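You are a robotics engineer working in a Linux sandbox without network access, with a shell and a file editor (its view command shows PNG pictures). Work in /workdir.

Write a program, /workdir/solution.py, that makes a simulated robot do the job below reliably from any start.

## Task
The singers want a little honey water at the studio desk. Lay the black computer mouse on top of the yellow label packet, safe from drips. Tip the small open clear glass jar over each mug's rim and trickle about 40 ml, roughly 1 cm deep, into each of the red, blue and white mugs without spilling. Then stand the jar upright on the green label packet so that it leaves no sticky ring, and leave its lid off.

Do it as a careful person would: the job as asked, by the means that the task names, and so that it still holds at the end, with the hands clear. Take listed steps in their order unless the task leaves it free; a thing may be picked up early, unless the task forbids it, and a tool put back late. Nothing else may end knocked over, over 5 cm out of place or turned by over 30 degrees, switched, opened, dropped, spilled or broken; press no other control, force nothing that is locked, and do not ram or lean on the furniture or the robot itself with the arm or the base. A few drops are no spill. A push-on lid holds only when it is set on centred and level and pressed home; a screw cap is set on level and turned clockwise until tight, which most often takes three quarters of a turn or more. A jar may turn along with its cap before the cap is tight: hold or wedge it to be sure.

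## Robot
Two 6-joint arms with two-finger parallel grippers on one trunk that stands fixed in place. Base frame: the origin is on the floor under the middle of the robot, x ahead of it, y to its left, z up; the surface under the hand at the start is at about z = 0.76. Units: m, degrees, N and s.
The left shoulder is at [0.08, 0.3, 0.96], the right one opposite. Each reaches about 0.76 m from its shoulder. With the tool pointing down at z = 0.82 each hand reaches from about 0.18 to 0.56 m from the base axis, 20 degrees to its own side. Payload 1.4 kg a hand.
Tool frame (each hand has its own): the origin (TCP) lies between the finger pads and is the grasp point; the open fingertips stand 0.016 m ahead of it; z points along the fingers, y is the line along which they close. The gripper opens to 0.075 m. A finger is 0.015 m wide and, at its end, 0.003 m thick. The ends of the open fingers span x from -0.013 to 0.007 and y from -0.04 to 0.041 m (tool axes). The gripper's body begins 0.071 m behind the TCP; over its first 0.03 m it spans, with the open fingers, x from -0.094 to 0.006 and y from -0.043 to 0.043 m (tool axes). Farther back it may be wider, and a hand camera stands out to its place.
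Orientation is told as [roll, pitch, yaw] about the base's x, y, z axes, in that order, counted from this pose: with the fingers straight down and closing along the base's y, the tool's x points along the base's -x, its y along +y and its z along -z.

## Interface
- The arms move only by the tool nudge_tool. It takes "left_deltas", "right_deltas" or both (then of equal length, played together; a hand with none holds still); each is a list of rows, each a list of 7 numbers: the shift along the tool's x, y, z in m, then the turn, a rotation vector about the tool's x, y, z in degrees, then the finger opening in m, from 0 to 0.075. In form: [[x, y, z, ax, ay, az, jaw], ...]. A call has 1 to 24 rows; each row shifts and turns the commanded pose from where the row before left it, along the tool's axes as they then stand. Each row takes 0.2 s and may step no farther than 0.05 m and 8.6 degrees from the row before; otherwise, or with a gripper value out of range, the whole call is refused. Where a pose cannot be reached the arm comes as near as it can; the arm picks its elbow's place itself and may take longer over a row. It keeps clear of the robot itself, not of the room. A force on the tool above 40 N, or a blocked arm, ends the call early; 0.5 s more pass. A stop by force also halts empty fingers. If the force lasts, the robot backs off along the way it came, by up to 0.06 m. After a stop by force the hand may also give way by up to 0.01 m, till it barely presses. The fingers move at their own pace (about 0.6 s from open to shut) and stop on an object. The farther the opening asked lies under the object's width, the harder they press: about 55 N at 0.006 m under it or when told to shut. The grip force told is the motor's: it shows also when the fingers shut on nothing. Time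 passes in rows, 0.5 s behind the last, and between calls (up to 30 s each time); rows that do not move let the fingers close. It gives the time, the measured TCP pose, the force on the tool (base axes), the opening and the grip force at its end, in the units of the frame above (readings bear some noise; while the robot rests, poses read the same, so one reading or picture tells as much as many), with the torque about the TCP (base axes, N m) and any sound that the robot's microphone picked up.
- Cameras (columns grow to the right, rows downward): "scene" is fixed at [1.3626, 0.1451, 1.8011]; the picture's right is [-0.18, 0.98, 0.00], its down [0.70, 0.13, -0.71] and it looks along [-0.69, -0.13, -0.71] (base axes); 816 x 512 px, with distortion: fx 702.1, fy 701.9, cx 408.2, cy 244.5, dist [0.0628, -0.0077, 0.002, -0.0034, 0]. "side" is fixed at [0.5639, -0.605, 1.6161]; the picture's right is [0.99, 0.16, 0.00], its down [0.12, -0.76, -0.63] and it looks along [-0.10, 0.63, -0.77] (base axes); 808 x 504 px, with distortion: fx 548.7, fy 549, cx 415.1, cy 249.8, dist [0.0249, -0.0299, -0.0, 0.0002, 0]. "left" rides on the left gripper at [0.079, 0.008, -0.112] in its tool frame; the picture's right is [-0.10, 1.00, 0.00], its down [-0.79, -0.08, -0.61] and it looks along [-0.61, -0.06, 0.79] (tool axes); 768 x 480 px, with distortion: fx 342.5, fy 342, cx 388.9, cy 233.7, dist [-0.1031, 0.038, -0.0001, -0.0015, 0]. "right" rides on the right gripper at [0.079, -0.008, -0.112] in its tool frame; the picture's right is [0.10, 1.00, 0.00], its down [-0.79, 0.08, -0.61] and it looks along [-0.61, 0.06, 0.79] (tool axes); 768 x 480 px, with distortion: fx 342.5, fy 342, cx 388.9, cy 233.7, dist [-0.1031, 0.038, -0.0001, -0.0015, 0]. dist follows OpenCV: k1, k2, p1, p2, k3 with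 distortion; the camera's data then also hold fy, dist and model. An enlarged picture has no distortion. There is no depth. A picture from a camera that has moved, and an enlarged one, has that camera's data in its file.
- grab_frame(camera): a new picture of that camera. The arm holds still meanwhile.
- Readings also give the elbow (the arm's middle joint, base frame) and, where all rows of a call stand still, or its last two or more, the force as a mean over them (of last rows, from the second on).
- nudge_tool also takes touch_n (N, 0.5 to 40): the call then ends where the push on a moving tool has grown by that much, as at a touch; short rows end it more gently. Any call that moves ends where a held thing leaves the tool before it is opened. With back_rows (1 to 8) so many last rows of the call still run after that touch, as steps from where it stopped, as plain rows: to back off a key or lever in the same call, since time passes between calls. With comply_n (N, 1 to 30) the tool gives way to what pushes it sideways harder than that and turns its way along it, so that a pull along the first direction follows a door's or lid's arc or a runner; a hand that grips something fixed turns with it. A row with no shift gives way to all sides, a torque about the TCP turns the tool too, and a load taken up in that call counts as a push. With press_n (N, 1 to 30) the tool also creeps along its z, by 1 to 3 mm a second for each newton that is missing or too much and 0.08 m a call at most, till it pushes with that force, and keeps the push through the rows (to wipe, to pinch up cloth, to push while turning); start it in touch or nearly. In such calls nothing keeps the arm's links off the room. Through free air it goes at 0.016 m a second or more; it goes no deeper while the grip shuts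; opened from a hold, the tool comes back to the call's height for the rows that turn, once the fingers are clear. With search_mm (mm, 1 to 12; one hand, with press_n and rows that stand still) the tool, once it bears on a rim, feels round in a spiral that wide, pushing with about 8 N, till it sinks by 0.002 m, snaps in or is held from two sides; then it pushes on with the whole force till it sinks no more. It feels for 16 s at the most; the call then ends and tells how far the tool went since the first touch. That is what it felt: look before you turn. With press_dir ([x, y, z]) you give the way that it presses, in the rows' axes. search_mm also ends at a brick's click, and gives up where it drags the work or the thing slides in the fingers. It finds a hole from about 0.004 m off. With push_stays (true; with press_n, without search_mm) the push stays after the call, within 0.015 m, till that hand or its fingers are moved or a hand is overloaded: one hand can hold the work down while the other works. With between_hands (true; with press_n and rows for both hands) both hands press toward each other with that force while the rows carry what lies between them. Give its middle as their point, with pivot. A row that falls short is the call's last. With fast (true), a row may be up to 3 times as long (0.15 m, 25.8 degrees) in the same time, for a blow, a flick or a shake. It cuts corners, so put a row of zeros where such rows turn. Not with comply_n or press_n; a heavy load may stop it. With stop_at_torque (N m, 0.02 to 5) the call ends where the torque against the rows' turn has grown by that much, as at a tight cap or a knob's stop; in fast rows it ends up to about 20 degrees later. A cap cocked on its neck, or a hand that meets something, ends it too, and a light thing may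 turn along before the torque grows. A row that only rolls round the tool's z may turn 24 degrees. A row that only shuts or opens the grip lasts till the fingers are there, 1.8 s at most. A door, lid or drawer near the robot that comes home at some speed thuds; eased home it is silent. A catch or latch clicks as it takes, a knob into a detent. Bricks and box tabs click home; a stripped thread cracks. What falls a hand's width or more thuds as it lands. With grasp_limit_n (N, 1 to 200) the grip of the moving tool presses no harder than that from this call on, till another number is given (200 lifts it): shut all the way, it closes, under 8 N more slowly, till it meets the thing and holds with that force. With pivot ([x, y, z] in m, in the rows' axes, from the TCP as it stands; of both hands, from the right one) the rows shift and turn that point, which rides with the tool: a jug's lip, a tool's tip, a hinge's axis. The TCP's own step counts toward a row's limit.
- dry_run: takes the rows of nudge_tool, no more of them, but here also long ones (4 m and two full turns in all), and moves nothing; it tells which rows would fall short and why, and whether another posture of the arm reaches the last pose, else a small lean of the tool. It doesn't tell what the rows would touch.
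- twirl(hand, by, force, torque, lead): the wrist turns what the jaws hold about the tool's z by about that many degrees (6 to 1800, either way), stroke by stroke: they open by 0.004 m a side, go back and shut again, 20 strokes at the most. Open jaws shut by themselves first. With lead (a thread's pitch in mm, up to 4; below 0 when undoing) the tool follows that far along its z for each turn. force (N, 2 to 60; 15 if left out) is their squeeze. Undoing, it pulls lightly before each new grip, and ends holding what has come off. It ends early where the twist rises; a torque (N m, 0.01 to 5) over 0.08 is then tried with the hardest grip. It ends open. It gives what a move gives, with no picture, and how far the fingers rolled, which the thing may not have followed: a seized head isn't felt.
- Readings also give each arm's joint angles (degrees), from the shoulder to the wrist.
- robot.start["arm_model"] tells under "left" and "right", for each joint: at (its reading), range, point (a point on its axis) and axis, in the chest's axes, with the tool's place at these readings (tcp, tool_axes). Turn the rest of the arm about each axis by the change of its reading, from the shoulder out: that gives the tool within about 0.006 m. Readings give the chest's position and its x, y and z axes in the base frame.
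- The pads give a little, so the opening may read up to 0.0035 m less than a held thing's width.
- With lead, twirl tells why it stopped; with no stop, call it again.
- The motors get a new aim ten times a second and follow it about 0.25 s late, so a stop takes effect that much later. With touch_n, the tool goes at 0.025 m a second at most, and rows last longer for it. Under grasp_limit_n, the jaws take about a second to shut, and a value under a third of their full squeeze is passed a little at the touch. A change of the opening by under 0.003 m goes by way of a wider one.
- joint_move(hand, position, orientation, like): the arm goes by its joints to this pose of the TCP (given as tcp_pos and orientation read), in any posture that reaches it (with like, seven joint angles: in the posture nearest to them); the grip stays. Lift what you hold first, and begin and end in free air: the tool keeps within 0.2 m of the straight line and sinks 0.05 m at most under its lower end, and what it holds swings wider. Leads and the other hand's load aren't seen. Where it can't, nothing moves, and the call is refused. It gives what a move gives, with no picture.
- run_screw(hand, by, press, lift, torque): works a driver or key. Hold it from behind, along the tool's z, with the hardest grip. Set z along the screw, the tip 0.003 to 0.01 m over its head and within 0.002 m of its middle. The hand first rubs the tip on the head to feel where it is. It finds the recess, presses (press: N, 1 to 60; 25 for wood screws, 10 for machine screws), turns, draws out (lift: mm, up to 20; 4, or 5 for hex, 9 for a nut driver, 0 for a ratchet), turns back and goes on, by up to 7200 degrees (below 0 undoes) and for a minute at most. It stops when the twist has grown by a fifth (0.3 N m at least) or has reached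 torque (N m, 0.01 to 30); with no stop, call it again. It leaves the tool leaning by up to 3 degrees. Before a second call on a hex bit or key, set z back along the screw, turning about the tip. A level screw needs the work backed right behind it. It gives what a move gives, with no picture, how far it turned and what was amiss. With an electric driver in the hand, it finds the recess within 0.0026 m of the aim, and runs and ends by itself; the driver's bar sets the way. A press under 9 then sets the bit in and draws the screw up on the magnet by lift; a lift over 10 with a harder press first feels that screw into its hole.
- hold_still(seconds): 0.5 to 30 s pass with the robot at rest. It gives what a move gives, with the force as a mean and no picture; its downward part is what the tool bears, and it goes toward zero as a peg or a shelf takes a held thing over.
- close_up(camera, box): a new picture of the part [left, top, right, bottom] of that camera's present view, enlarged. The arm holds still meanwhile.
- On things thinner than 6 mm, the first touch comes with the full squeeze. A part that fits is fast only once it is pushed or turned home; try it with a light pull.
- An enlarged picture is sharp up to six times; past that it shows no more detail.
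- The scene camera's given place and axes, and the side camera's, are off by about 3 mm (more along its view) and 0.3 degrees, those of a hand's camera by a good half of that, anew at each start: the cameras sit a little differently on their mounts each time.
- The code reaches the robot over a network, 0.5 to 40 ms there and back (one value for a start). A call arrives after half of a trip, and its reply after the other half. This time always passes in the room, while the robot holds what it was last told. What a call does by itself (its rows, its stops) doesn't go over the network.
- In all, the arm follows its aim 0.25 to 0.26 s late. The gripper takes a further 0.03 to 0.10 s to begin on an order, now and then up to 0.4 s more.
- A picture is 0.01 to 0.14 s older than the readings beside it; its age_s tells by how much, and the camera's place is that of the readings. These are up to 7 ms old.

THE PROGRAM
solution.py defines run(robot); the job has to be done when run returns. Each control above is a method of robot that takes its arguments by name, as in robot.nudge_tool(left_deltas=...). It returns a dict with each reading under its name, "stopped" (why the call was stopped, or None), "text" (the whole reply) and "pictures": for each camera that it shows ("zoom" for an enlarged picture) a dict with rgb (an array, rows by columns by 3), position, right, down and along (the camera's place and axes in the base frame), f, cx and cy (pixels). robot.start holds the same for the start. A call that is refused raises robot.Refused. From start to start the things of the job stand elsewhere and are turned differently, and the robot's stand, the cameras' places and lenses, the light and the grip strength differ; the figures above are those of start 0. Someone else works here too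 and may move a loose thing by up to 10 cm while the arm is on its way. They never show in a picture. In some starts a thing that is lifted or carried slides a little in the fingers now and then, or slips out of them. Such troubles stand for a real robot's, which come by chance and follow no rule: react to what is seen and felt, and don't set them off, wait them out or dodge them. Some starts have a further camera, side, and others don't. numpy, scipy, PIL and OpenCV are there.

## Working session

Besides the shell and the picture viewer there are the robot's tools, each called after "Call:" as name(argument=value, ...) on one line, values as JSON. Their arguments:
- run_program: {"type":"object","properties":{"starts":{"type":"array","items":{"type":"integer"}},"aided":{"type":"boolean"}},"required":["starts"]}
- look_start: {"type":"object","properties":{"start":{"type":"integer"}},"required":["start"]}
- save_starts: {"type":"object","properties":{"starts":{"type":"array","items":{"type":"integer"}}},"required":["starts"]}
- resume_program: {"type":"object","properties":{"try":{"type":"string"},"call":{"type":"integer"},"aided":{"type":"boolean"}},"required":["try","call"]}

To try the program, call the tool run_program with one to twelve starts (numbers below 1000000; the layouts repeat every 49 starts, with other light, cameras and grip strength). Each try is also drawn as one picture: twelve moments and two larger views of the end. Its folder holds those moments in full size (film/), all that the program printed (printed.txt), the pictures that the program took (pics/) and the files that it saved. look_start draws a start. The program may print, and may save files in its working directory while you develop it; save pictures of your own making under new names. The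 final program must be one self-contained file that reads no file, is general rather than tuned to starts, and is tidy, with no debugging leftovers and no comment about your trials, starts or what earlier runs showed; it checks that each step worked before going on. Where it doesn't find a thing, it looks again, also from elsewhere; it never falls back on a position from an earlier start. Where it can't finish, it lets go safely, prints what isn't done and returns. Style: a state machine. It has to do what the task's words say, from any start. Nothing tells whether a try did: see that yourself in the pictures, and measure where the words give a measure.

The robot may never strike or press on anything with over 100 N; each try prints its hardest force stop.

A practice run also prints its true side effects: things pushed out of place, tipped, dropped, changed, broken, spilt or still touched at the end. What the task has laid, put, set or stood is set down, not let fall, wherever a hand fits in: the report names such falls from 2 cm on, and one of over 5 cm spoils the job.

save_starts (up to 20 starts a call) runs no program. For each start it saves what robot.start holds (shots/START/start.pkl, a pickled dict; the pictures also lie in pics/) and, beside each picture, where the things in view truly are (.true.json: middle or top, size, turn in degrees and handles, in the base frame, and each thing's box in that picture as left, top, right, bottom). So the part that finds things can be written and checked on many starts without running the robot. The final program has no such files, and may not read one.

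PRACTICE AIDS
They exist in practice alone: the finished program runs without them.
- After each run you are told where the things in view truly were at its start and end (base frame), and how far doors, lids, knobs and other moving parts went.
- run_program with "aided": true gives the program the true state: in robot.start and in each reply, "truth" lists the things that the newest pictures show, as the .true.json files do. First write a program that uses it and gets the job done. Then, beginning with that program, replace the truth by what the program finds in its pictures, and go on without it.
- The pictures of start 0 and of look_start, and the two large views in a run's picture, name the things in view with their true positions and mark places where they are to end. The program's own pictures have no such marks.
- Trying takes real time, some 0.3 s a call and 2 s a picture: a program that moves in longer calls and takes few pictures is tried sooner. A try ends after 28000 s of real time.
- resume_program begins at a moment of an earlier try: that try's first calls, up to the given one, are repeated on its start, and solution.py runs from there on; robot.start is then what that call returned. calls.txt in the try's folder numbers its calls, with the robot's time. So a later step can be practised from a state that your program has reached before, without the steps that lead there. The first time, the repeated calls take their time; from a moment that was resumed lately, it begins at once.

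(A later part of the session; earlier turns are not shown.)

```bash
cd /workdir && cat src/e_arm.py
```

```text
# ----------------------------------------------------------------------------------------------
# Moving an arm
# ----------------------------------------------------------------------------------------------

class Setback(Exception):
    """A step didn't work."""


class Arm:
    """Takes the true tool along given poses, making up for joint errors, sag and friction."""

    def __init__(self, robot, world, hand):
        self.robot, self.world, self.hand = robot, world, hand
        self.chain = world.chains[hand]
        self.command = world.joints[hand].copy()
        self.trim = np.zeros(6)
        self.jaw = OPEN

    def sag(self, joints):
        return self.world.torques(self.hand, joints) / STIFFNESS

    def lead(self):
        """How far the command is ahead of each joint, apart from the sag and from pressing on things."""
        joints = self.world.joints[self.hand]
        return self.trim + np.clip(self.command + self.sag(joints) - joints - self.trim, -3 * FRICTION, 3 * FRICTION)

    def follow(self, poses, weight=None):
        """Play one row for each pose, while the weight borne changes to the given one."""
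        world, hand = self.world, self.hand
        begin = reached = world.joints[hand]
        lead, sense = self.lead(), np.zeros(6)
        aims = [self.chain.tool(self.command)]
        weights = np.linspace(world.weights[hand], world.weights[hand] if weight is None else weight, len(poses) + 1)
        for joints, borne in zip(self.chain.solve(np.array(poses))[0], weights[1:]):
            world.weights[hand] = borne
            goal = joints - world.joint_errors(hand, joints)
            moving = np.abs(goal - reached) > 0.08 * DEG
            sense, reached = np.where(moving, np.sign(goal - reached), sense), np.where(moving, goal, reached)
            lead = lead + sense * np.maximum(FRICTION - sense * (lead - self.trim), 0)
            aim = self.chain.confine(goal + lead - self.sag(goal))
            pose = self.chain.tool(aim)
            aims.extend(between(aims[-1], pose, apart(aims[-1], pose, 0.049, 8.5 * DEG)))
        rows = [[*(to_step(inverse(a) @ b) / np.repeat([1, DEG], 3)).tolist(), self.jaw]
                for a, b in zip(aims, aims[1:] + aims[-1:])]
        for first in range(0, len(rows), 24):
            reply = self.robot.nudge_tool(**{hand + "_deltas": rows[first:first + 24]})
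            world.take_readings(reply)
            if reply["stopped"]:
                self.command = world.joints[hand] - self.sag(world.joints[hand])
                raise Setback(reply["stopped"])
        self.command = aim
        moved = np.abs(world.joints[hand] - begin) > 0.15 * DEG
        self.trim += 0.4 * moved * (self.lead() - 1.2 * sense * FRICTION - self.trim)

    def slide(self, goal, pace=0.012):
        """Go straight, by so many metres a row."""
        tool = self.world.tool(self.hand)
        self.follow(between(tool, goal, apart(tool, goal, pace, 5 * DEG)))

    def travel(self, goal):
        tool = self.world.tool(self.hand)
        self.follow(self.chain.sweep(tool, goal, apart(tool, goal, 0.025, 6 * DEG)))

    def stay(self, weight=None):
        """Hold the pose while the fingers move, or a load is taken up or given over."""
        self.follow([self.world.tool(self.hand)] * 3, weight)
```

```bash
cd /workdir && cat src/f_plan.py
```

```text
# ----------------------------------------------------------------------------------------------
# Planning. Candidates are weighed by a cost that grows as joints near their limits and as the arm
# nears other things; it is infinite for what can't be done. A grip is a tool pose in a thing's frame.
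# ----------------------------------------------------------------------------------------------

# side: 1 tips the jar to the hand's left, -1 to its right; forward: turned so far toward the fingertips;
# heading: of the stream; short: the lip stays so far on the arm's side of the mug's middle.
Pour = namedtuple("Pour", "side forward heading short")

# Height, dip and cost of the grips round the jar. Higher ones reach farther, and hold less surely.
JAR_GRIPS = [(0.044, 29 * DEG, 0.0), (0.039, 35 * DEG, 0.1), (0.037, 42 * DEG, 1.0),
             (0.051, 25 * DEG, 1.0), (0.057, 22 * DEG, 2.5)]
REGRIP_COST = 12.0


def shortfall(room, ample, least):
    """The cost of having less room than ample; it climbs steeply near the least that will do."""
    lack = np.clip((ample - room) / (ample - least), 0, 1)
    return np.where(room > least, 4 * lack ** 2 + 30 * lack ** 8, np.inf)


def lowest(poses, balls):
    return (carry(poses, balls[:, :3])[..., 2] - balls[:, 3]).min(-1)


def stretch(first, last, count):
    """For each pair of poses that are turned alike, so many on the line between them."""
    shares = np.linspace(0, 1, count)[:, None, None]
    return first[:, None] * (1 - shares) + last[:, None] * shares


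class Planner:
    def __init__(self, world):
        self.world = world
        self.hand_balls = GRIPPER.balls(OPEN)

    def swung(self, hand, outward):
        return shift(*self.world.chains[hand].foot) @ spin(Z, outward if hand == "left" else -outward)

    def lookout(self, hand, outward):
        """A high pose of the hand, from which its camera sees the desk. The jar stays upright."""
        if self.world.held(hand) != "jar":
            return self.swung(hand, outward) @ shift(0.33, 0, 0.04) @ pointing(0, 70 * DEG)
        grip = self.world.grip("jar")
        return (self.swung(hand, outward) @ shift(0.42, 0, 0.03)
                @ spin(Z, -bearing(grip[:3, 2])) @ shift(*-grip[:3, 3]) @ grip)

    def lookout_for(self, hand, name):
        swing = bearing(self.world.pose(name)[:3, 3] - self.world.chains[hand].foot)
        return self.lookout(hand, swing if hand == "left" else -swing)

    def raised(self, hand, tools, name=None, grips=None):
        """Tool poses lifted, with their load, to the height of travel; a stretched arm is drawn in."""
        chain, low = self.world.chains[hand], lowest(tools, self.hand_balls)
        if name:
            low = np.minimum(low, lowest(tools @ inverse(grips), SHAPES[name].balls))
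        lifted = shift(z=np.maximum(CRUISE_Z - low, 0)) @ tools
        joints, spare = chain.solve(lifted)
        inward = np.clip(0.02 - spare, 0, 0.05)
        return shift(-inward * np.cos(joints[..., 0]), -inward * np.sin(joints[..., 0])) @ lifted

    def strain(self, hand, ways):
        """The cost of each way (a row of tool poses) for the joints."""
        chain = self.world.chains[hand]
        joints, spare = chain.solve(ways)
        readings = joints - self.world.belief["offset", hand]
        rooms = np.delete(np.concatenate([readings - chain.limits[:, 0], chain.limits[:, 1] - readings], -1), 2, -1)
        return shortfall(rooms.min((1, 2)), 14 * DEG, 0) + shortfall(spare.min(1), 0.022, -0.003)

    def crowding(self, hand, ways, name):
        """The cost of each way for the arm's nearness to the desk, the other arm and all things but one."""
        world = self.world
        centres, radii = world.arm_balls(hand, ways, OPEN)
        beside_other = carry(inverse(self.swung(HANDS[hand == "left"], PARKED)), centres)
        gaps = [world.distance(other, centres) for other in world.standing() if other != name]
        gaps.append(box_distance(beside_other, (-0.1, -0.08, -0.1), (0.38, 0.08, 0.5)))
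        cost = sum(shortfall((gap - radii).min((1, 2)), 0.016, -0.002) for gap in gaps)
        return cost + shortfall((centres[..., 2] - radii)[..., radii > 0].min((1, 2)) - DESK_Z, 0.006, -0.006)

    def site_costs(self, hand, name, places, grips):
        """The cost of taking a thing up at each place, or of leaving it there, with each grip."""
        world = self.world
        places, grips = np.broadcast_arrays(places, grips)
        tools = places @ grips
        backs = tools @ shift(z=-BACK)
        loaded = stretch(tools, self.raised(hand, tools, name, grips), 6)
        ways = np.concatenate([loaded, stretch(backs, tools, 4)[:, 1:3], stretch(backs, self.raised(hand, backs), 5)], 1)
        costs = self.strain(hand, ways)
        open_ = np.isfinite(costs)
        if open_.any():
            costs[open_] += self.crowding(hand, ways[open_], name)
            load = carry((loaded @ inverse(grips)[:, None])[open_], SHAPES[name].balls[:, :3])
            for other in world.standing():
                if other != name and SHAPES[other] is not PACKET:
                    costs[open_] += shortfall(world.distance(other, load).min((1, 2)), 0.008, -0.012)
        return costs

    def setting(self, hand, name, grip, place=None):
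        """The cost of the best way to leave a thing at a place (or on its packet), and its pose in that frame."""
        leans = [0, -4 * DEG, 4 * DEG] if self.world.held(hand) else [0]
        along, turn, lean = grid([0, -0.012, 0.012], np.arange(0, 360, 5) * DEG, leans)
        spots = shift(along) @ spin(Z, turn) @ grip @ spin(Y, lean) @ inverse(grip)
        costs = (self.site_costs(hand, name, (self.world.goal(name) if place is None else place) @ spots, grip)
                 + 80 * np.abs(along) + np.abs(lean) / DEG + 2 * (name == "mouse") * np.cos(turn) ** 2)
        return costs.min(), spots[np.argmin(costs)]

    def mouse_grip(self):
        """The cost, hand and grip that take the mouse to its packet: across its waist, just off the desk."""
        end, skew, roll, dip = (DEG * angle for angle in grid([-90, 90], range(-12, 13, 6), range(-12, 13, 4),
                                                              range(40, 101, 5)))
        grips = spin(Z, end + skew) @ spin(X, roll) @ pointing(0, dip) @ shift(z=-0.008)
        grips = shift(z=0.003 - lowest(grips, self.hand_balls[self.hand_balls[:, 3] == 0])) @ grips
        awkwardness = (skew / (8 * DEG)) ** 2 + (roll / (6 * DEG)) ** 2 + ((dip - 75 * DEG) / (30 * DEG)) ** 2
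        plans = [(np.inf, None, None)]
        for hand in HANDS:
            costs = self.site_costs(hand, "mouse", self.world.pose("mouse"), grips) + awkwardness
            for k in np.argsort(costs)[:25]:
                if costs[k] < min(plan[0] for plan in plans):
                    plans.append((costs[k] + self.setting(hand, "mouse", grips[k])[0], hand, grips[k]))
        return min(plans, key=lambda plan: plan[0])

    def pour_poses(self, hand, mug, grip, pour, tilts):
        """Tool poses that keep the lip over the mug, with all of jar and hand above the rims."""
        side, forward, heading, short = (np.asarray(value)[..., None] for value in pour)
        centre = self.world.pose(mug)[:3, 3]
        outward = bearing(centre - self.world.chains[hand].foot)
        upright = np.clip(1 - np.asarray(tilts) / (45 * DEG), 0, 1)
        jars = (shift(*centre) @ spin(Z, outward) @ shift(-short * (1 + upright)) @ spin(Z, side * heading)
                @ shift(-0.004) @ spin(Y, tilts) @ shift(-JAR.lip_radius, 0, -JAR.height)
                @ spin(Z, side * (forward - np.pi / 2) - bearing(grip[:3, 2])))
        low = np.minimum(lowest(jars, JAR.balls), lowest(jars @ grip, self.hand_balls))
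        floor = (1 - upright) * (centre[2] + MUG.height + RIM_GAP) + upright * CRUISE_Z
        return shift(z=floor - low) @ jars @ grip

    def pouring(self, hand, mug, grip, content):
        """The cost of the best way to pour a portion of the content into a mug, and that way."""
        pours = Pour(*grid([1, -1], np.array([9, 15, 24]) * DEG, np.arange(20, 171, 6) * DEG, [0, 0.008, 0.016]))
        tilts = np.linspace(0, JAR.brim_tilt(content - PORTION) + OVERSHOOT, 7)
        costs = (self.strain(hand, self.pour_poses(hand, mug, grip, pours, tilts)) + (pours.short / 0.011) ** 2
                 + np.abs(pours.forward - 15 * DEG) / (10 * DEG) + ((pours.heading - 95 * DEG) / (70 * DEG)) ** 2)
        return costs.min(), Pour(*(value[np.argmin(costs)] for value in pours))

    def jar_grip(self, mugs, content):
        """The cost, hand and grip with which to take the jar, and how many of the mugs to serve with them.

        Where no grip reaches all, the jar rests on its packet in between and is gripped anew."""
        options = []
        for hand in HANDS:
            for height, dip, cost in JAR_GRIPS:
                grips = shift(z=height) @ pointing(np.arange(0, 360, 4) * DEG, dip) @ shift(z=-0.004)
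                taking = self.site_costs(hand, "jar", self.world.pose("jar"), grips)
                taking += 0.3 * self.world.chains[hand].solve(self.world.pose("jar") @ grips)[0][:, 4] ** 2
                grip = grips[np.argmin(taking)]
                pours = [self.pouring(hand, mug, grip, content - k * PORTION)[0] for k, mug in enumerate(mugs)]
                options.append((hand, grip, taking.min(), pours, cost + self.setting(hand, "jar", grip)[0]))
        rest = {len(mugs): 0.0}
        for done in reversed(range(len(mugs))):
            rest[done] = min(REGRIP_COST + 2 * setting + sum(pours[done:until]) + rest[until]
                             for *_, pours, setting in options for until in rest)
        if self.world.at_goal("jar") and mugs:
            del rest[0]
        return min(((taking + sum(pours[:until]) + setting + rest[until], hand, grip, until)
                    for hand, grip, taking, pours, setting in options for until in rest), key=lambda plan: plan[0])
```

```bash
cd /workdir && cat src/g_job.py
```

```text
# ----------------------------------------------------------------------------------------------
# Looking
# ----------------------------------------------------------------------------------------------

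class Eyes:
    """Takes the pictures that keep the estimate up to date."""

    def __init__(self, robot, world):
        self.robot, self.world = robot, world

    def view(self, camera):
        return View(camera, self.robot.grab_frame(camera=camera)["pictures"][camera])

    def zoom(self, camera, name):
        """An enlarged view of a thing, or None where it is hidden from the camera."""
        lens = self.world.lenses[camera]
        for sighting in self.world.sightings(lens, [name]):
            margin = 0.035 * sighting.scale
            corners = np.clip([sighting.pixels.min(0) - margin, sighting.pixels.max(0) + margin], 0, lens.size)
            reply = self.robot.close_up(camera=camera, box=corners.astype(int).ravel().tolist())
            return View(camera, reply["pictures"]["zoom"])
        return None

    def inspect(self, camera, name):
        """Whether an enlarged view shows a thing where it is believed to be; None if it can't tell."""
        view = self.zoom(camera, name)
        support = view and self.world.observe(view, [name]).get(name)
        return None if support is None else support > SHAPES[name].least_support + 0.06

    def jar_slid(self, hand):
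        views = (self.zoom(camera, "jar") for camera in self.world.fixed)
        turned = next((self.world.follow_slide(view) for view in views if view), False)
        return self.world.follow_slide(self.view(hand)) or turned

    def is_gone(self, name, suspected):
        """Ask the fixed cameras; where neither can tell, a suspicion stands."""
        for camera in self.world.fixed:
            there = self.inspect(camera, name)
            if there:
                return False
            suspected = suspected or there is not None
        return suspected

    def review(self, hand, targets=()):
        """Look with a hand's camera, making sure of the targets. Forgets and tells what has left its place."""
        world = self.world
        support = world.observe(self.view(hand), world.standing())
        unsure = [name for name in world.standing()
                  if support.get(name, name not in targets) <= SHAPES[name].least_support]
        gone = [name for name in unsure if self.is_gone(name, name in support)]
        for name in gone:
            world.forget(name)
        return gone

    def watch(self, hand, *targets):
        gone = self.review(hand, targets)
        if gone:
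            raise Setback("not where it was: " + ", ".join(gone))

    def missing(self):
        return [name for name in SHAPES if name not in self.world.anchors]

    def search(self, camera):
        """Look for the missing things, and keep those finds that an enlarged picture bears out."""
        view = self.view(camera)
        for name in self.missing():
            for _, pose in self.world.search(view, name, 3):
                self.world.put(name, pose, 0.015)
                if self.inspect(camera, name):
                    break
                self.world.forget(name)


# ----------------------------------------------------------------------------------------------
# The job
# ----------------------------------------------------------------------------------------------

class State(Enum):
    RISE = auto()
    SURVEY = auto()
    DECIDE = auto()
    TAKE = auto()
    POUR = auto()
    SET_DOWN = auto()
    RECOVER = auto()
    GIVE_UP = auto()
    END = auto()


class Job:
    """Each state's method does its step and names the next state, or raises a Setback."""

    def __init__(self, robot):
        self.robot = robot
        self.world = World(robot.start)
        self.planner = Planner(self.world)
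        self.eyes = Eyes(robot, self.world)
        self.arms = {hand: Arm(robot, self.world, hand) for hand in HANDS}
        self.served = dict.fromkeys(SERVING_ORDER, 0.0)
        self.hand, self.name, self.grip = HANDS[0], None, None  # the hand at work, its thing and its grip
        self.round = []  # the colours to serve with that grip
        self.origin = None  # where the thing was taken up
        self.way_back = []  # the poses by which the hand came down

    def run(self):
        steps = {State.RISE: self.rise, State.SURVEY: self.survey, State.DECIDE: self.decide,
                 State.TAKE: self.take, State.POUR: self.pour, State.SET_DOWN: self.set_down,
                 State.RECOVER: self.recover, State.GIVE_UP: self.give_up}
        state, setbacks = State.RISE, 0
        while state is not State.END:
            try:
                state = steps[state]()
            except (Setback, self.robot.Refused) as trouble:
                print(f"{state.name}: {trouble}")
                setbacks += 1
                state = (State.RECOVER if setbacks <= MOST_SETBACKS else
                         State.GIVE_UP if setbacks <= MOST_SETBACKS + 2 else State.END)
        print("Not done: " + "; ".join(self.undone()) if self.undone() else "The job is done.")

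    @property
    def arm(self):
        return self.arms[self.hand]

    @property
    def content(self):
        return JAR.full - sum(self.served.values())

    def unserved(self):
        return [colour for colour in SERVING_ORDER if self.served[colour] < LEAST_PORTION]

    def undone(self):
        return ([f"the {name} is not on the {GOALS[name]}" for name in GOALS if not self.world.at_goal(name)]
                + [f"the {colour} mug lacks its portion" for colour in self.unserved()])

    # The states.

    def rise(self):
        for hand, arm in self.arms.items():
            arm.slide(shift(z=0.07) @ self.world.tool(hand))
        return State.SURVEY

    def survey(self):
        """Check the known things and find the others, from as many lookouts as it takes."""
        for outward in LOOKOUTS:
            for hand in sorted(HANDS, key=lambda hand: hand != self.hand):
                self.arms[hand].travel(self.planner.lookout(hand, outward))
                self.eyes.review(hand, GOALS if hand != self.hand else ())
            for camera in [*self.world.fixed, *HANDS]:
                if self.eyes.missing():
                    self.eyes.search(camera)
            if not self.eyes.missing():
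                return State.DECIDE
        raise Setback("not found: " + ", ".join(self.eyes.missing()))

    def decide(self):
        world = self.world
        if world.held(self.hand):
            return State.POUR if set(self.round) & set(self.unserved()) else State.SET_DOWN
        if not self.undone():
            return State.END
        if not world.at_goal("mouse"):
            name, (cost, hand, grip), count = "mouse", self.planner.mouse_grip(), 0
        else:
            mugs = [world.mug(colour) for colour in self.unserved()]
            name, (cost, hand, grip, count) = "jar", self.planner.jar_grip(mugs, self.content)
        if not np.isfinite(cost):
            raise Setback(f"no way to handle the {name}")
        self.hand, self.name, self.grip, self.round = hand, name, grip, self.unserved()[:count]
        return State.TAKE

    def take(self):
        world, hand, name, arm = self.world, self.hand, self.name, self.arm

        def grasp(back):
            return world.pose(name) @ self.grip @ shift(z=-back)

        other = HANDS[hand == "left"]
        self.arms[other].travel(self.planner.lookout(other, PARKED))
        arm.travel(self.planner.lookout_for(hand, name))
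        self.eyes.watch(hand, name)
        world.observe_fingers(self.eyes.view(hand))
        arm.travel(self.planner.raised(hand, grasp(BACK)))
        self.eyes.watch(hand, name)
        self.approach(lambda: grasp(BACK), 0.05, name)
        self.approach(lambda: grasp(0), 0.025, name)

        self.origin = world.pose(name)
        deviation = to_step(inverse(world.tool(hand)) @ grasp(0))
        arm.jaw = 0.0
        arm.stay()
        if not -0.007 < world.openings[hand] - SHAPES[name].width < 0.003:
            raise Setback(f"the fingers missed the {name}")
        world.attach(name, hand, from_step(IN_GRIP * deviation) @ inverse(self.grip))
        self.way_back = []
        arm.stay(SHAPES[name].weight + (name == "jar") * NEWTON_PER_ML * self.content)
        self.lift()
        self.check_hold()
        return State.DECIDE

    def pour(self):
        world, hand, arm, content = self.world, self.hand, self.arm, self.content
        colour = self.unserved()[0]
        mug = world.mug(colour)
        cost, way = self.planner.pouring(hand, mug, world.grip("jar"), content)
        if not np.isfinite(cost) or world.grip("jar")[2, 3] > JAR.highest_grip:
            return State.SET_DOWN

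        def poses(tilts):
            return self.planner.pour_poses(hand, mug, world.grip("jar"), way, np.atleast_1d(tilts))

        arm.travel(poses(0)[0])
        self.eyes.watch(hand, mug)
        if self.check_hold():
            return State.POUR
        poise = JAR.brim_tilt(content) - POISE
        peak = JAR.brim_tilt(content - PORTION + self.served[colour]) + OVERSHOOT
        for tilts in np.split(np.linspace(0, poise, 17)[1:], 2):
            self.way_back.append(world.tool(hand))
            arm.follow(poses(tilts))
            self.eyes.watch(hand, mug)
        if self.check_hold():
            raise Setback("the jar slid in the fingers")
        self.approach(lambda: poses(poise)[0], 0.025, mug)

        tipping, righting = poses(poise + np.array(TIPPING) * (peak - poise)), poses(peak - RIGHTING)
        self.served[colour] = PORTION
        arm.follow(tipping, JAR.weight + NEWTON_PER_ML * self.content)
        self.served[colour] += self.content - JAR.capacity(lean_of(world.pose("jar")) - OVERSHOOT)
        arm.follow(righting)
        arm.follow(poses(np.linspace(peak - RIGHTING[-1], 0, 10)[1:]))
        self.way_back = []
        self.check_hold()
        return State.DECIDE

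    def set_down(self):
        world, hand, name = self.world, self.hand, self.name
        self.round = []
        if np.isfinite(self.planner.setting(hand, name, world.grip(name))[0]):
            self.leave(lambda: world.goal(name), GOALS[name])
        else:
            self.leave(lambda: self.origin)
        if not world.at_goal(name):
            raise Setback(f"the {name} didn't come to rest on the {GOALS[name]}")
        return State.SURVEY

    def recover(self):
        self.back_off()
        return State.SURVEY

    def give_up(self):
        self.back_off()
        if self.world.held(self.hand):
            self.leave(lambda: self.origin)
        return State.END

    # Moves that several states share.

    def approach(self, goal, stride, *targets):
        """Go to a pose that rests on what is seen, with a look after each stride."""
        world, hand = self.world, self.hand

        def miss():
            return np.max(np.abs(to_step(inverse(world.tool(hand)) @ goal())) / NEAR_ENOUGH)

        strides = int(np.ceil(apart(world.tool(hand), goal(), stride, 30 * DEG)))
        for left in [*range(strides, 0, -1), 1, 1]:
            if miss() > 1:
                self.way_back.append(world.tool(hand))
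                self.arm.slide(between(world.tool(hand), goal(), left)[0])
                self.eyes.watch(hand, *targets)
        if miss() > 3:
            raise Setback("the hand didn't get to its place")

    def lift(self):
        world, name = self.world, self.world.held(self.hand)
        self.arm.slide(self.planner.raised(self.hand, world.tool(self.hand), name, name and world.grip(name)), 0.008)

    def check_hold(self):
        """Make sure that the thing is still in the hand. Tells whether it has slid there."""
        if self.world.openings[self.hand] < LEAST_HOLD:
            raise Setback(f"the {self.name} has left the fingers")
        return self.name == "jar" and self.eyes.jar_slid(self.hand)

    def leave(self, place, *targets):
        """Set the held thing down at a place, let go of it and draw the hand away."""
        world, hand, name, arm = self.world, self.hand, self.name, self.arm
        cost, spot = self.planner.setting(hand, name, world.grip(name), place())
        if not np.isfinite(cost):
            raise Setback(f"no way to set the {name} down")

        def above(height):
            return shift(z=height) @ place() @ spot @ world.grip(name)

        arm.travel(self.planner.raised(hand, above(0), name, world.grip(name)))
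        self.eyes.watch(hand, *targets)
        self.check_hold()
        self.approach(lambda: above(0.014), 0.05, *targets)
        self.check_hold()
        arm.slide(above(-0.002), 0.003)
        arm.follow([above(-0.003)] * 3, 0.0)
        pose = world.pose(name)
        pose[2, 3] = place()[2, 3]
        world.put(name, pose, 0.004)
        self.way_back = [world.tool(hand) @ shift(z=-BACK)]
        self.back_off()
        self.eyes.watch(hand, name)

    def back_off(self):
        """Open a hand that holds nothing, go back the way it came, and up to the height of travel."""
        world, hand, arm = self.world, self.hand, self.arm
        if world.held(hand) and world.openings[hand] < LEAST_HOLD:
            world.forget(world.held(hand))
        if not world.held(hand) and arm.jaw < OPEN:
            arm.jaw = OPEN
            arm.stay(0.0)
        while self.way_back:
            arm.slide(self.way_back.pop(), 0.008)
        self.lift()


def run(robot):
    Job(robot).run()
```

```bash
cd /workdir && cat src/c_view.py src/d_world.py
```

```text
# ----------------------------------------------------------------------------------------------
# Pictures
# ----------------------------------------------------------------------------------------------

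def camera_pose(picture):
    pose = shift(*picture["position"])
    axes = np.stack([picture["right"], picture["down"], picture["along"]], 1)
    pose[:3, :3] = Rotation.from_matrix(axes).as_matrix()
    return pose


def sample(image, pixels):
    """Interpolated values of an image at pixels given as rows by columns by (u, v)."""
    pixels = np.ascontiguousarray(pixels, np.float32)
    return cv2.remap(image, pixels, None, cv2.INTER_LINEAR, borderMode=cv2.BORDER_REPLICATE)


def ramp(value, low, high):
    return np.clip((value - low) / (high - low), 0, 1)


# Colours by log(red / green), log(green / blue) and log(green).
TINTS = {
    "red": lambda a, b, light: ramp(a, 0.35, 0.6),
    "blue": lambda a, b, light: ramp(-b, 0.12, 0.3),
    "green": lambda a, b, light: ramp(-a, 0.12, 0.3) * ramp(b, 0.1, 0.22),
    "yellow": lambda a, b, light: ramp(b, 0.45, 0.7) * ramp(-a, -0.45, -0.3),
    "white": lambda a, b, light: ramp(-abs(b), -0.22, -0.1) * ramp(-abs(a), -0.35, -0.2) * ramp(light, 3.2, 3.6),
    "black": lambda a, b, light: ramp(-abs(b), -0.22, -0.1) * ramp(-abs(a), -0.25, -0.12) * ramp(-light, -4.8, -4.4),
    "wood": lambda a, b, light: ramp(b, 0.1, 0.2) * ramp(a, 0.03, 0.09) * ramp(-a, -0.5, -0.35),
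}


class View:
    """One picture with its lens. Points are given in the camera's frame."""

    def __init__(self, camera, picture):
        self.camera = camera
        self.rgb = np.asarray(picture["rgb"], np.float32)
        self.size = np.array(self.rgb.shape[1::-1])
        self.focal = np.array([picture["f"], picture.get("fy", picture["f"])])
        self.centre = np.array([picture["cx"], picture["cy"]]) - 0.5
        self.distortion = picture.get("dist", np.zeros(5))
        self.blurred, self.grains, self.tints = {}, {}, {}

    def project(self, points):
        k1, k2, p1, p2, k3 = self.distortion
        depth = np.maximum(points[..., 2], 1e-3)
        x, y = np.clip(points[..., 0] / depth, -9, 9), np.clip(points[..., 1] / depth, -9, 9)
        r2 = np.minimum(x * x + y * y, 2.5)
        gain = 1 + r2 * (k1 + r2 * (k2 + r2 * k3))
        u = x * gain + 2 * p1 * x * y + p2 * (r2 + 2 * x * x)
        v = y * gain + 2 * p2 * x * y + p1 * (r2 + 2 * y * y)
        return np.stack([u, v], -1) * self.focal + self.centre

    def covers(self, pixels, margin=3):
        return np.all((pixels > margin) & (pixels < self.size - 1 - margin), axis=-1)

    def trace(self, points, tangents):
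        """Pixels of outline points, and the outline's normals there."""
        pixels = self.project(points)
        along = unit(self.project(points + 1e-4 * tangents) - pixels)
        return pixels, along[..., ::-1] * [1, -1]

    def tones(self, blur):
        """The blurred picture on a logarithmic scale, where contrast doesn't depend on the light."""
        if blur not in self.blurred:
            self.blurred[blur] = np.log(cv2.GaussianBlur(self.rgb, (0, 0), blur) + 12)
        return self.blurred[blur]

    def edges(self, pixels, normals, reach):
        """Offsets and strengths (0 to 1) of the edges within reach along each normal."""
        blur = 0.7 if reach < 10 else 1.4
        offsets = np.arange(-reach - 2 * blur, reach + 2.1 * blur, blur)
        line = pixels[:, None] + offsets[:, None] * normals[:, None]
        along = blur * (normals[:, ::-1] * [-1, 1])[:, None]
        strips = [sample(self.tones(blur), line + k * along) for k in (-1.5, 0, 1.5)]
        strip = np.mean(strips, axis=0)
        slope = np.linalg.norm(strip[:, 2:] - strip[:, :-2], axis=2)
        askew = np.linalg.norm(strips[2] - strips[0], axis=2)[:, 2:-2] / 1.5
        before, here, after = slope[:, :-2], slope[:, 1:-1], slope[:, 2:]
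        peak = (here > before) & (here >= after) & (here > 0.04) & (askew < 0.5 * here)
        vertex = np.clip(0.5 * (after - before) / np.maximum(2 * here - before - after, 1e-6), -1, 1)
        return offsets[2:-2] + blur * vertex, peak * here ** 2 / (here ** 2 + 0.2 ** 2)

    def grain(self, blur):
        """How clearly edges run at each pixel, as a vector at twice the angle of their normal."""
        if blur not in self.grains:
            tones = self.tones(0.7 if blur < 3 else 1.4)
            du, dv = (cv2.Scharr(tones, cv2.CV_32F, *order) / 16 for order in ((1, 0), (0, 1)))
            uu, vv, uv = (du * du).sum(2), (dv * dv).sum(2), (du * dv).sum(2)
            grain = np.dstack([uu - vv, 2 * uv]) / (uu + vv + 0.15 ** 2)[..., None]
            self.grains[blur] = cv2.GaussianBlur(grain, (0, 0), blur / 2)
        return self.grains[blur]

    def tint(self, colour):
        """How well each pixel has the named colour, from 0 to 1."""
        if colour not in self.tints:
            red, green, blue = cv2.split(self.tones(0.7))
            self.tints[colour] = np.float32(TINTS[colour](red - green, green - blue, green))
        return self.tints[colour]

    def agreement(self, pixels, normals, blur):
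        """For rows of an outline's pixels, how well the picture's edges follow it at each, from -1 to 1."""
        doubled = np.stack([normals[:, 0] ** 2 - normals[:, 1] ** 2, 2 * normals[:, 0] * normals[:, 1]], 1)
        return np.einsum("hpc,pc->hp", sample(self.grain(blur), pixels), doubled) * self.covers(pixels)

    def match_outline(self, pixels, normals, blur):
        return self.agreement(pixels, normals, blur).mean(1)

    def match_colour(self, pixels, colour):
        return (sample(self.tint(colour), pixels) * self.covers(pixels)).mean(1)


# ----------------------------------------------------------------------------------------------
# The estimate: one Kalman filter holds the things' places and the errors of cameras and arms.
# ----------------------------------------------------------------------------------------------

def read_pose(reply, hand):
    pose = shift(*reply[hand + "_tcp_pos"])
    pose[:3, :3] = Rotation.from_euler("xyz", reply[hand + "_orientation"], degrees=True).as_matrix()
    return pose @ spin(Y, np.pi)


class Belief:
    """A normal distribution over named groups of six numbers."""

    def __init__(self, keys):
        self.slots = {key: slice(6 * k, 6 * k + 6) for k, key in enumerate(keys)}
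        self.mean = np.zeros(6 * len(keys))
        self.cov = np.zeros((len(self.mean),) * 2)

    def __getitem__(self, key):
        return self.mean[self.slots[key]]

    def loosen(self, key, spread, keep=1.0):
        """Keep a share of what is known of a group, and add new doubt."""
        slot = self.slots[key]
        share = np.ones(len(self.mean))
        share[slot] = keep
        self.mean = self.mean * share
        self.cov = self.cov * np.outer(share, share)
        self.cov[slot, slot] += np.diag(np.square(spread))

    def slopes(self, pose_of, keys):
        """How a pose shifts and turns, about the base's origin, with each of the numbers."""
        undo, slopes = inverse(pose_of()), np.zeros((6, len(self.mean)))
        for index in np.r_[tuple(self.slots[key] for key in keys)]:
            self.mean[index] += 1e-6
            change = pose_of() @ undo
            self.mean[index] -= 1e-6
            slopes[:, index] = change[[0, 1, 2, 2, 0, 1], [3, 3, 3, 1, 2, 0]] / 1e-6
        return slopes


# An outline as it should show in a view. slopes: the thing's move against the camera for each
# number of the belief; flow: the pixels' move for each part of that; noise: the model's own error.
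Sighting = namedtuple("Sighting", "name pixels normals skin flow slopes noise scale share roughness")


class World:
    def __init__(self, start):
        self.cameras = list(start["pictures"])
        self.fixed = [camera for camera in self.cameras if camera not in HANDS]
        self.lenses = {camera: View(camera, picture) for camera, picture in start["pictures"].items()}
        self.chains = {hand: Chain(start["arm_model"][hand], np.array(start["chest position"])) for hand in HANDS}
        self.belief = Belief([*SHAPES, *[("mount", camera) for camera in self.cameras],
                              *[(error, hand) for hand in HANDS for error in ARM_ERRORS]])
        self.mounts, self.joints, self.openings = {}, {}, {}
        self.anchors, self.holders = {}, {}
        self.handles, self.redness = {}, {}
        self.weights, self.load_points = dict.fromkeys(HANDS, 0.0), dict.fromkeys(HANDS, np.zeros(3))
        for camera, picture in start["pictures"].items():
            self.mounts[camera] = camera_pose(picture)
            if camera in HANDS:
                self.mounts[camera] = inverse(read_pose(start, camera)) @ self.mounts[camera]
            self.belief.loosen(("mount", camera), HAND_MOUNT_ERROR if camera in HANDS else FIXED_MOUNT_ERROR)
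        for hand in HANDS:
            for error, spread in ARM_ERRORS.items():
                self.belief.loosen((error, hand), spread)
        self.take_readings(start)

    def take_readings(self, reply):
        for hand in HANDS:
            joints = self.chains[hand].solve(read_pose(reply, hand))[0]
            keep = np.exp(-np.linalg.norm(joints - self.joints.get(hand, joints)) / PLAY_TRAVEL)
            self.belief.loosen(("play", hand), ARM_ERRORS["play"] * np.sqrt(1 - keep ** 2), keep)
            self.joints[hand], self.openings[hand] = joints, reply[hand + "_opening"]

    # Where everything is believed to be.

    def torques(self, hand, joints):
        """What the thing in a hand adds to the load on each joint."""
        return self.weights[hand] * self.chains[hand].levers(joints, self.load_points[hand])

    def joint_errors(self, hand, joints):
        belief = self.belief
        return belief["offset", hand] + belief["play", hand] + belief["flex", hand] * self.torques(hand, joints)

    def tool(self, hand):
        return self.chains[hand].tool(self.joints[hand] + self.joint_errors(hand, self.joints[hand]))

    def eye(self, camera):
        mount = self.mounts[camera] @ from_step(self.belief["mount", camera])
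        return self.tool(camera) @ mount if camera in HANDS else mount

    def pose(self, name):
        if name in HANDS:
            return self.tool(name)
        if self.holders[name]:
            return self.tool(self.holders[name]) @ from_step(self.belief[name]) @ self.anchors[name]
        return self.anchors[name] @ from_step(self.belief[name])

    def distance(self, name, points):
        """How far points (base frame) are from a thing."""
        pose = self.pose(name)
        if name in MUGS:
            pose = pose @ MUG.handle_turns[np.argmax(self.handles[name])]
        return SHAPES[name].distance(carry(inverse(pose), points))

    def standing(self):
        return [name for name in self.anchors if not self.holders[name]]

    def held(self, hand):
        return next((name for name in self.anchors if self.holders[name] == hand), None)

    def grip(self, name):
        """The pose of the tool in the frame of the thing that it holds."""
        return inverse(self.pose(name)) @ self.tool(self.holders[name])

    def mug(self, colour):
        return sorted(MUGS, key=lambda name: np.mean(self.redness[name]))[("blue", "white", "red").index(colour)]

    def goal(self, name):
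        """The middle of the top of the packet on which a thing is to end."""
        return self.pose(GOALS[name]) @ shift(z=PACKET.height)

    def at_goal(self, name):
        if not {name, GOALS[name]} <= set(self.standing()):
            return False
        return bool(np.all(np.abs(inverse(self.goal(name)) @ self.pose(name))[:3, 3] < [0.024, 0.012, 0.006]))

    def put(self, name, pose, spread):
        """Start afresh with a thing that stands upright, about so far from this pose."""
        turn_spread = 8 * DEG if len(SHAPES[name].turns) > 1 else 0
        self.anchors[name], self.holders[name] = shift(*pose[:3, 3]) @ spin(Z, bearing(pose[:3, 0])), None
        self.belief.loosen(name, [spread, spread, 0.0003, 0.001, 0.001, turn_spread], keep=0)
        self.handles[name], self.redness[name] = np.zeros(len(MUG.handle_turns)), [0.0]

    def attach(self, name, hand, in_tool):
        """Start afresh with a thing that rides in a hand."""
        self.anchors[name], self.holders[name] = in_tool, hand
        self.belief.loosen(name, IN_GRIP * np.repeat([0.002, 1.2 * DEG], 3), keep=0)
        self.load_points[hand] = (in_tool @ shift(z=SHAPES[name].balance))[:3, 3]

    def forget(self, name):
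        self.anchors.pop(name, None)

    # What a camera should see.

    def hidden(self, view, points, own=None):
        """Which points (base frame) the view misses: out of the picture, or behind a thing or an arm."""
        eye = self.eye(view.camera)
        local = carry(inverse(eye), points)
        pixels = view.project(local)
        hidden = ~view.covers(pixels) | (local[:, 2] < 0.03)
        if own in HANDS:
            return hidden
        lengths = np.linalg.norm(local, axis=1)[:, None]
        rays = unit(eye[:3, 3] - points)
        probes = points[:, None] + rays[:, None] * np.minimum(np.arange(0.002, 0.3, 0.008), lengths)[..., None]
        for name in self.anchors:
            if name != own:
                hidden |= self.distance(name, probes).min(1) < 0.002
        for hand in HANDS:
            if hand == view.camera:
                mask = np.zeros(view.rgb.shape[:2], np.uint8)
                for piece in GRIPPER.pieces(self.openings[hand]):
                    hull = cv2.convexHull(np.int32(view.project(carry(inverse(eye) @ self.tool(hand), piece))))
                    cv2.fillConvexPoly(mask, hull, 1)
                    cv2.polylines(mask, [hull], True, 1, round(view.focal[0] / 35))
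                hidden |= sample(mask, pixels[None])[0] > 0
            else:
                centres, radii = self.arm_balls(hand, self.tool(hand), self.openings[hand])
                offsets = centres - points[:, None]
                along = np.clip(np.einsum("pbc,pc->pb", offsets, rays), 0, lengths)
                hidden |= (np.linalg.norm(offsets - along[..., None] * rays[:, None], axis=2) < radii + 0.01).any(1)
        return hidden

    def arm_balls(self, hand, tools, opening):
        """Centres and radii of balls that fill the hand and the arm's links at these tool poses."""
        chain, balls = self.chains[hand], GRIPPER.balls(opening)
        frames = chain.frames(chain.solve(tools)[0])
        centres = [carry(tools, balls[:, :3])] + [carry(f, link[:, :3]) for f, link in zip(frames, LINK_BALLS)]
        return np.concatenate(centres, axis=-2), np.vstack([balls, *LINK_BALLS])[:, 3]

    def sightings(self, view, names):
        def arm_keys(hand):
            return [(error, hand) for error in ARM_ERRORS if hand in HANDS]

        camera, found = view.camera, []
        eye = self.eye(camera)
        undo = inverse(eye)
        eye_slopes = self.belief.slopes(lambda: self.eye(camera), [("mount", camera), *arm_keys(camera)])
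        for name in names:
            pose = self.pose(name)
            seen_from = (inverse(pose) @ eye)[:3, 3]
            if name in HANDS:
                (points, tangents), keys, roughness = GRIPPER.outline(self.openings[name]), arm_keys(name), 0.5
                skin = points
            else:
                (points, tangents), skin = SHAPES[name].outline(seen_from), SHAPES[name].skin(seen_from)
                keys, roughness = [name, *arm_keys(self.holders[name])], 2.0 if name == "mouse" else 1.0
            shown = ~self.hidden(view, carry(pose, points), name)
            if shown.sum() < 16 or shown.mean() < 0.2:
                continue
            points, tangents = carry(pose, points[shown]), tangents[shown] @ (undo @ pose)[:3, :3].T
            pixels, normals = view.trace(carry(undo, points), tangents)
            middle = points.mean(0)
            moves = [*np.eye(3), *[np.cross(axis, points - middle) for axis in np.eye(3)]]
            flow = np.stack([view.project(carry(undo, points + 1e-5 * m)) - pixels for m in moves], -1) / 1e-5
            slopes = self.belief.slopes(lambda: self.pose(name), keys) - eye_slopes
            slopes[:3] += np.cross(slopes[3:].T, middle).T
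            ray = middle - eye[:3, 3]
            scale = view.focal[0] / np.linalg.norm(ray)
            noise = np.diag([0.0003 ** 2 + (0.3 / scale) ** 2] * 3 + [(0.5 * DEG) ** 2] * 3)
            noise[:3, :3] += np.outer(ray, ray) * (0.008 + 0.3 / (0.08 * scale)) ** 2
            found.append(Sighting(name, pixels, normals, view.project(carry(undo @ pose, skin)), flow, slopes,
                                  noise * roughness ** 2, scale, shown.mean(), max(roughness, 1.0)))
        return found

    def doubt(self, sighting):
        """How the middle of a sighting moves with the belief, and its covariance in pixels."""
        slopes = sighting.flow.mean(0) @ sighting.slopes
        return slopes, slopes @ self.belief.cov @ slopes.T + np.eye(2) * max(1.0, 0.001 * sighting.scale) ** 2

    # Fitting the belief to a picture.

    def snap(self, view, name):
        """Pull the belief to the best match of one outline within its range of doubt."""
        for sighting in self.sightings(view, [name]):
            slopes, doubt = self.doubt(sighting)
            blur = int(np.clip(round(0.002 * sighting.scale), 1, 6))
            shifts = np.stack(grid(*[np.arange(-r, r, max(0.7 * blur, r / 35))
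                                     for r in 3.5 * np.sqrt(np.diag(doubt))]), 1)
            oddness = np.einsum("hi,ij,hj->h", shifts, np.linalg.inv(doubt), shifts)
            score = (view.match_outline(sighting.pixels + shifts[:, None], sighting.normals, blur)
                     + 0.15 * view.match_colour(sighting.skin + shifts[:, None], SKINS[name]) - 0.004 * oddness)
            gain = self.belief.cov @ slopes.T @ np.linalg.inv(doubt)
            if score.max() > 0.25:
                self.belief.mean = self.belief.mean + gain @ shifts[np.argmax(score)]
                self.belief.cov = self.belief.cov - gain @ doubt @ gain.T

    def refine(self, view, names, mean, cov, reaches=(0.006, 0.003, 0.0015)):
        """Update the prior (mean, cov) by the edges near the outlines; gives each outline's share of hits."""
        belief, support = self.belief, {}
        belief.cov = cov
        for reach in reaches:
            seen = self.sightings(view, names)
            if not seen:
                belief.mean, belief.cov = mean, cov
                return {}
            slopes = np.vstack([s.slopes for s in seen])
            doubt = slopes @ cov @ slopes.T + block_diag(*[s.noise for s in seen])
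            firmness, expected = np.linalg.inv(doubt), slopes @ (mean - belief.mean)
            edges = [view.edges(s.pixels, s.normals, max(4.0, 1.5 * reach * s.scale)) for s in seen]
            flows = [np.einsum("pc,pcm->pm", s.normals, s.flow) for s in seen]
            moves = np.zeros(len(slopes))
            for width in np.geomspace(0.6 * reach, 0.3 * reach, 6):
                weights, pulls = [], []
                for s, (offsets, strengths), flow, move in zip(seen, edges, flows, moves.reshape(-1, 6)):
                    sigma = max(0.8, width * s.scale, 0.0004 * s.roughness * s.scale)
                    chances = strengths * np.exp(-0.5 * ((offsets - (flow @ move)[:, None]) / sigma) ** 2)
                    total = chances.sum(1)
                    weight = 1 / ((total + 0.2) * (2 * max(0.8, 0.0005 * s.scale)) ** 2)
                    weights.append(flow.T @ (flow * (weight * total)[:, None]))
                    pulls.append(flow.T @ (weight * (chances * offsets).sum(1)))
                    support[s.name] = float(np.mean(total > 0.04))
                information = block_diag(*weights)
                moves = np.linalg.solve(firmness + information, firmness @ expected + np.concatenate(pulls))
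            belief.mean = mean + cov @ slopes.T @ firmness @ (moves - expected)
        learnt = cov @ slopes.T @ np.linalg.solve(np.eye(len(doubt)) + information @ doubt, information) @ slopes @ cov
        belief.cov = cov - (learnt + learnt.T) / 2
        return {s.name: support[s.name] for s in seen}

    def observe(self, view, names):
        """Learn from a picture. Tells how well each thing shows in it (0 to 1), where it can tell."""
        def accepted(support):
            return [name for name in support if support[name] > SHAPES[name].least_support]

        belief = self.belief
        seen = sorted(self.sightings(view, names), key=lambda s: (s.name in GOALS) * 0.4 - s.share)
        if not seen:
            return {}
        names = [s.name for s in seen]
        mean, priors, trials = belief.mean.copy(), [belief.cov.copy()], []
        if view.camera in HANDS and len(names) > 1:
            belief.loosen(("play", view.camera), 3 * ARM_ERRORS["play"])
            priors.append(belief.cov)
        for first, widened in zip(*grid(range(min(len(names), 4)), range(len(priors)))):
            belief.mean, belief.cov = mean.copy(), priors[widened]
            for name in names[first:] + names[:first]:
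                self.snap(view, name)
            support = self.refine(view, names, mean, priors[widened])
            trials.append((sum(support.values()) - 0.4 * widened, support, belief.mean, priors[widened]))
            if len(accepted(support)) >= min(len(names), 3):
                break
        _, support, belief.mean, cov = max(trials, key=lambda trial: trial[0])
        support.update(self.refine(view, accepted(support), mean, cov, (0.003, 0.0015)))
        for name in set(accepted(support)) & set(MUGS):
            self.weigh_handle(view, name)
            self.weigh_colour(view, name)
        return {s.name: support.get(s.name, 0) for s in seen if s.name in accepted(support) or s.share > 0.6}

    def observe_fingers(self, view):
        self.refine(view, [view.camera], self.belief.mean.copy(), self.belief.cov)

    def weigh_handle(self, view, name):
        """Add what a picture says for and against each direction of a mug's handle."""
        local = inverse(self.eye(view.camera)) @ self.pose(name)
        blur = int(np.clip(round(0.002 * view.focal[0] / np.linalg.norm(local[:3, 3])), 2, 8))
        outlines = [[carry(turn, part) for part in MUG.handle_outline(inverse(local @ turn)[:3, 3])]
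                    for turn in MUG.handle_turns]
        points, tangents = join(*outlines)
        pixels, normals = view.trace(carry(local, points), tangents @ local[:3, :3].T)
        votes = view.agreement(pixels[None], normals, blur)[0] - 0.06
        votes[self.hidden(view, carry(self.pose(name), points), name)] = 0
        directions = np.repeat(np.arange(len(outlines)), [len(outline[0]) for outline in outlines])
        self.handles[name] += np.bincount(directions, votes, len(outlines))

    def weigh_colour(self, view, name):
        local = inverse(self.eye(view.camera)) @ self.pose(name)
        points = MUG.glaze(inverse(local)[:3, 3])
        points = points[~self.hidden(view, carry(self.pose(name), points), name)]
        if len(points):
            pixels = view.project(carry(local, points))[None]
            self.redness[name].append((view.match_colour(pixels, "red") - view.match_colour(pixels, "blue"))[0])

    def follow_slide(self, view):
        """Fit the held jar anew, and tell whether it has moved between the pads.

        The hand's own camera shows a shift well; a turn shows only from afar."""
        belief, hand = self.belief, self.holders["jar"]
        before = self.anchors["jar"], belief.mean, belief.cov
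        now, trials = inverse(self.grip("jar")), []
        if view.camera == hand:
            guesses, spread = now @ shift(z=-np.arange(0, 0.022, 0.004)), np.repeat([0.004, 0], 3)
        else:
            guesses, spread = spin(Y, np.arange(-18, 19, 6) * DEG) @ now, np.repeat([0, 5 * DEG], 3)
        for guess in guesses:
            self.anchors["jar"], belief.mean, belief.cov = guess, *before[1:]
            belief.loosen("jar", IN_GRIP * spread, keep=0)
            mean, cov = belief.mean, belief.cov
            if view.camera != hand:
                self.snap(view, "jar")
            support = self.refine(view, ["jar"], mean, cov).get("jar", 0)
            trials.append((support, apart(inverse(now), self.grip("jar"), 0.003, 4 * DEG), inverse(self.grip("jar"))))
        self.anchors["jar"], belief.mean, belief.cov = before
        support, change, in_tool = max(trials, key=lambda trial: trial[0] - 0.02 * trial[1])
        slid = support > JAR.least_support and change > 1
        if slid:
            self.attach("jar", hand, in_tool)
        return slid

    # Searching the desk.

    def search(self, view, name, count):
        """The free places at which the view best shows such a thing, as (score, pose)."""
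        shape, colour, undo = SHAPES[name], SKINS[name], inverse(self.eye(view.camera))

        def pixels_at(spots, points):
            return view.project(np.float32(carry(undo, spots))[:, None] + np.float32(points @ undo[:3, :3].T))

        spots = np.stack(grid(np.arange(0.05, 0.92, 0.004), np.arange(-0.68, 0.72, 0.004), [DESK_Z]), 1)
        spots = spots[(np.hypot(spots[:, 0], spots[:, 1]) > 0.22) & (np.hypot(spots[:, 0], spots[:, 1]) < 0.94)]
        for other in self.standing():
            gaps = self.distance(other, spots + [0, 0, 0.01])
            if SHAPES[other] is PACKET and name in GOALS:
                spots[gaps < 0, 2] += PACKET.height
            elif not (shape is PACKET and other in GOALS):
                spots = spots[np.linalg.norm(spots[:, :2] - self.pose(other)[:2, 3], axis=1) > 0.062]
        spots = spots[view.covers(pixels_at(spots, np.array([[0, 0, shape.height / 2]]))[:, 0])]
        tiles = np.floor(spots[:, :2] / 0.06) @ [1000, 1] + spots[:, 2]
        found = []
        for tile in np.unique(tiles):
            here = spots[tiles == tile]
            tinted = view.match_colour(pixels_at(here, arc(0.025, 0.9 * shape.height, spacing=0.012)[0]), colour)
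            on_desk = view.match_colour(pixels_at(here, arc(0.085, 0, spacing=0.035)[0]), "wood")
            here = here[(on_desk > 0.15) & (tinted >= shape.least_tint)]
            if len(here) == 0:
                continue
            middle = shift(*here.mean(0))
            blur = int(np.clip(round(0.003 * view.focal[0] / (undo @ middle)[2, 3]), 2, 6))
            for turn in spin(Z, shape.turns):
                local = undo @ middle @ turn
                eye = inverse(local)[:3, 3]
                points, tangents = shape.outline(eye)
                normals = view.trace(carry(local, points), tangents @ local[:3, :3].T)[1]
                score = (view.match_outline(pixels_at(here, carry(turn, points)), normals, blur)
                         + shape.tint_weight * view.match_colour(pixels_at(here, carry(turn, shape.skin(eye))), colour))
                found.append((score.max() / (1 + shape.tint_weight), shift(*here[np.argmax(score)]) @ turn))
        best = []
        for score, pose in sorted(found, key=lambda hit: -hit[0]):
            if len(best) < count and all(np.linalg.norm((pose - other)[:3, 3]) > 0.04 for _, other in best):
                best.append((score, pose))
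        return best
```

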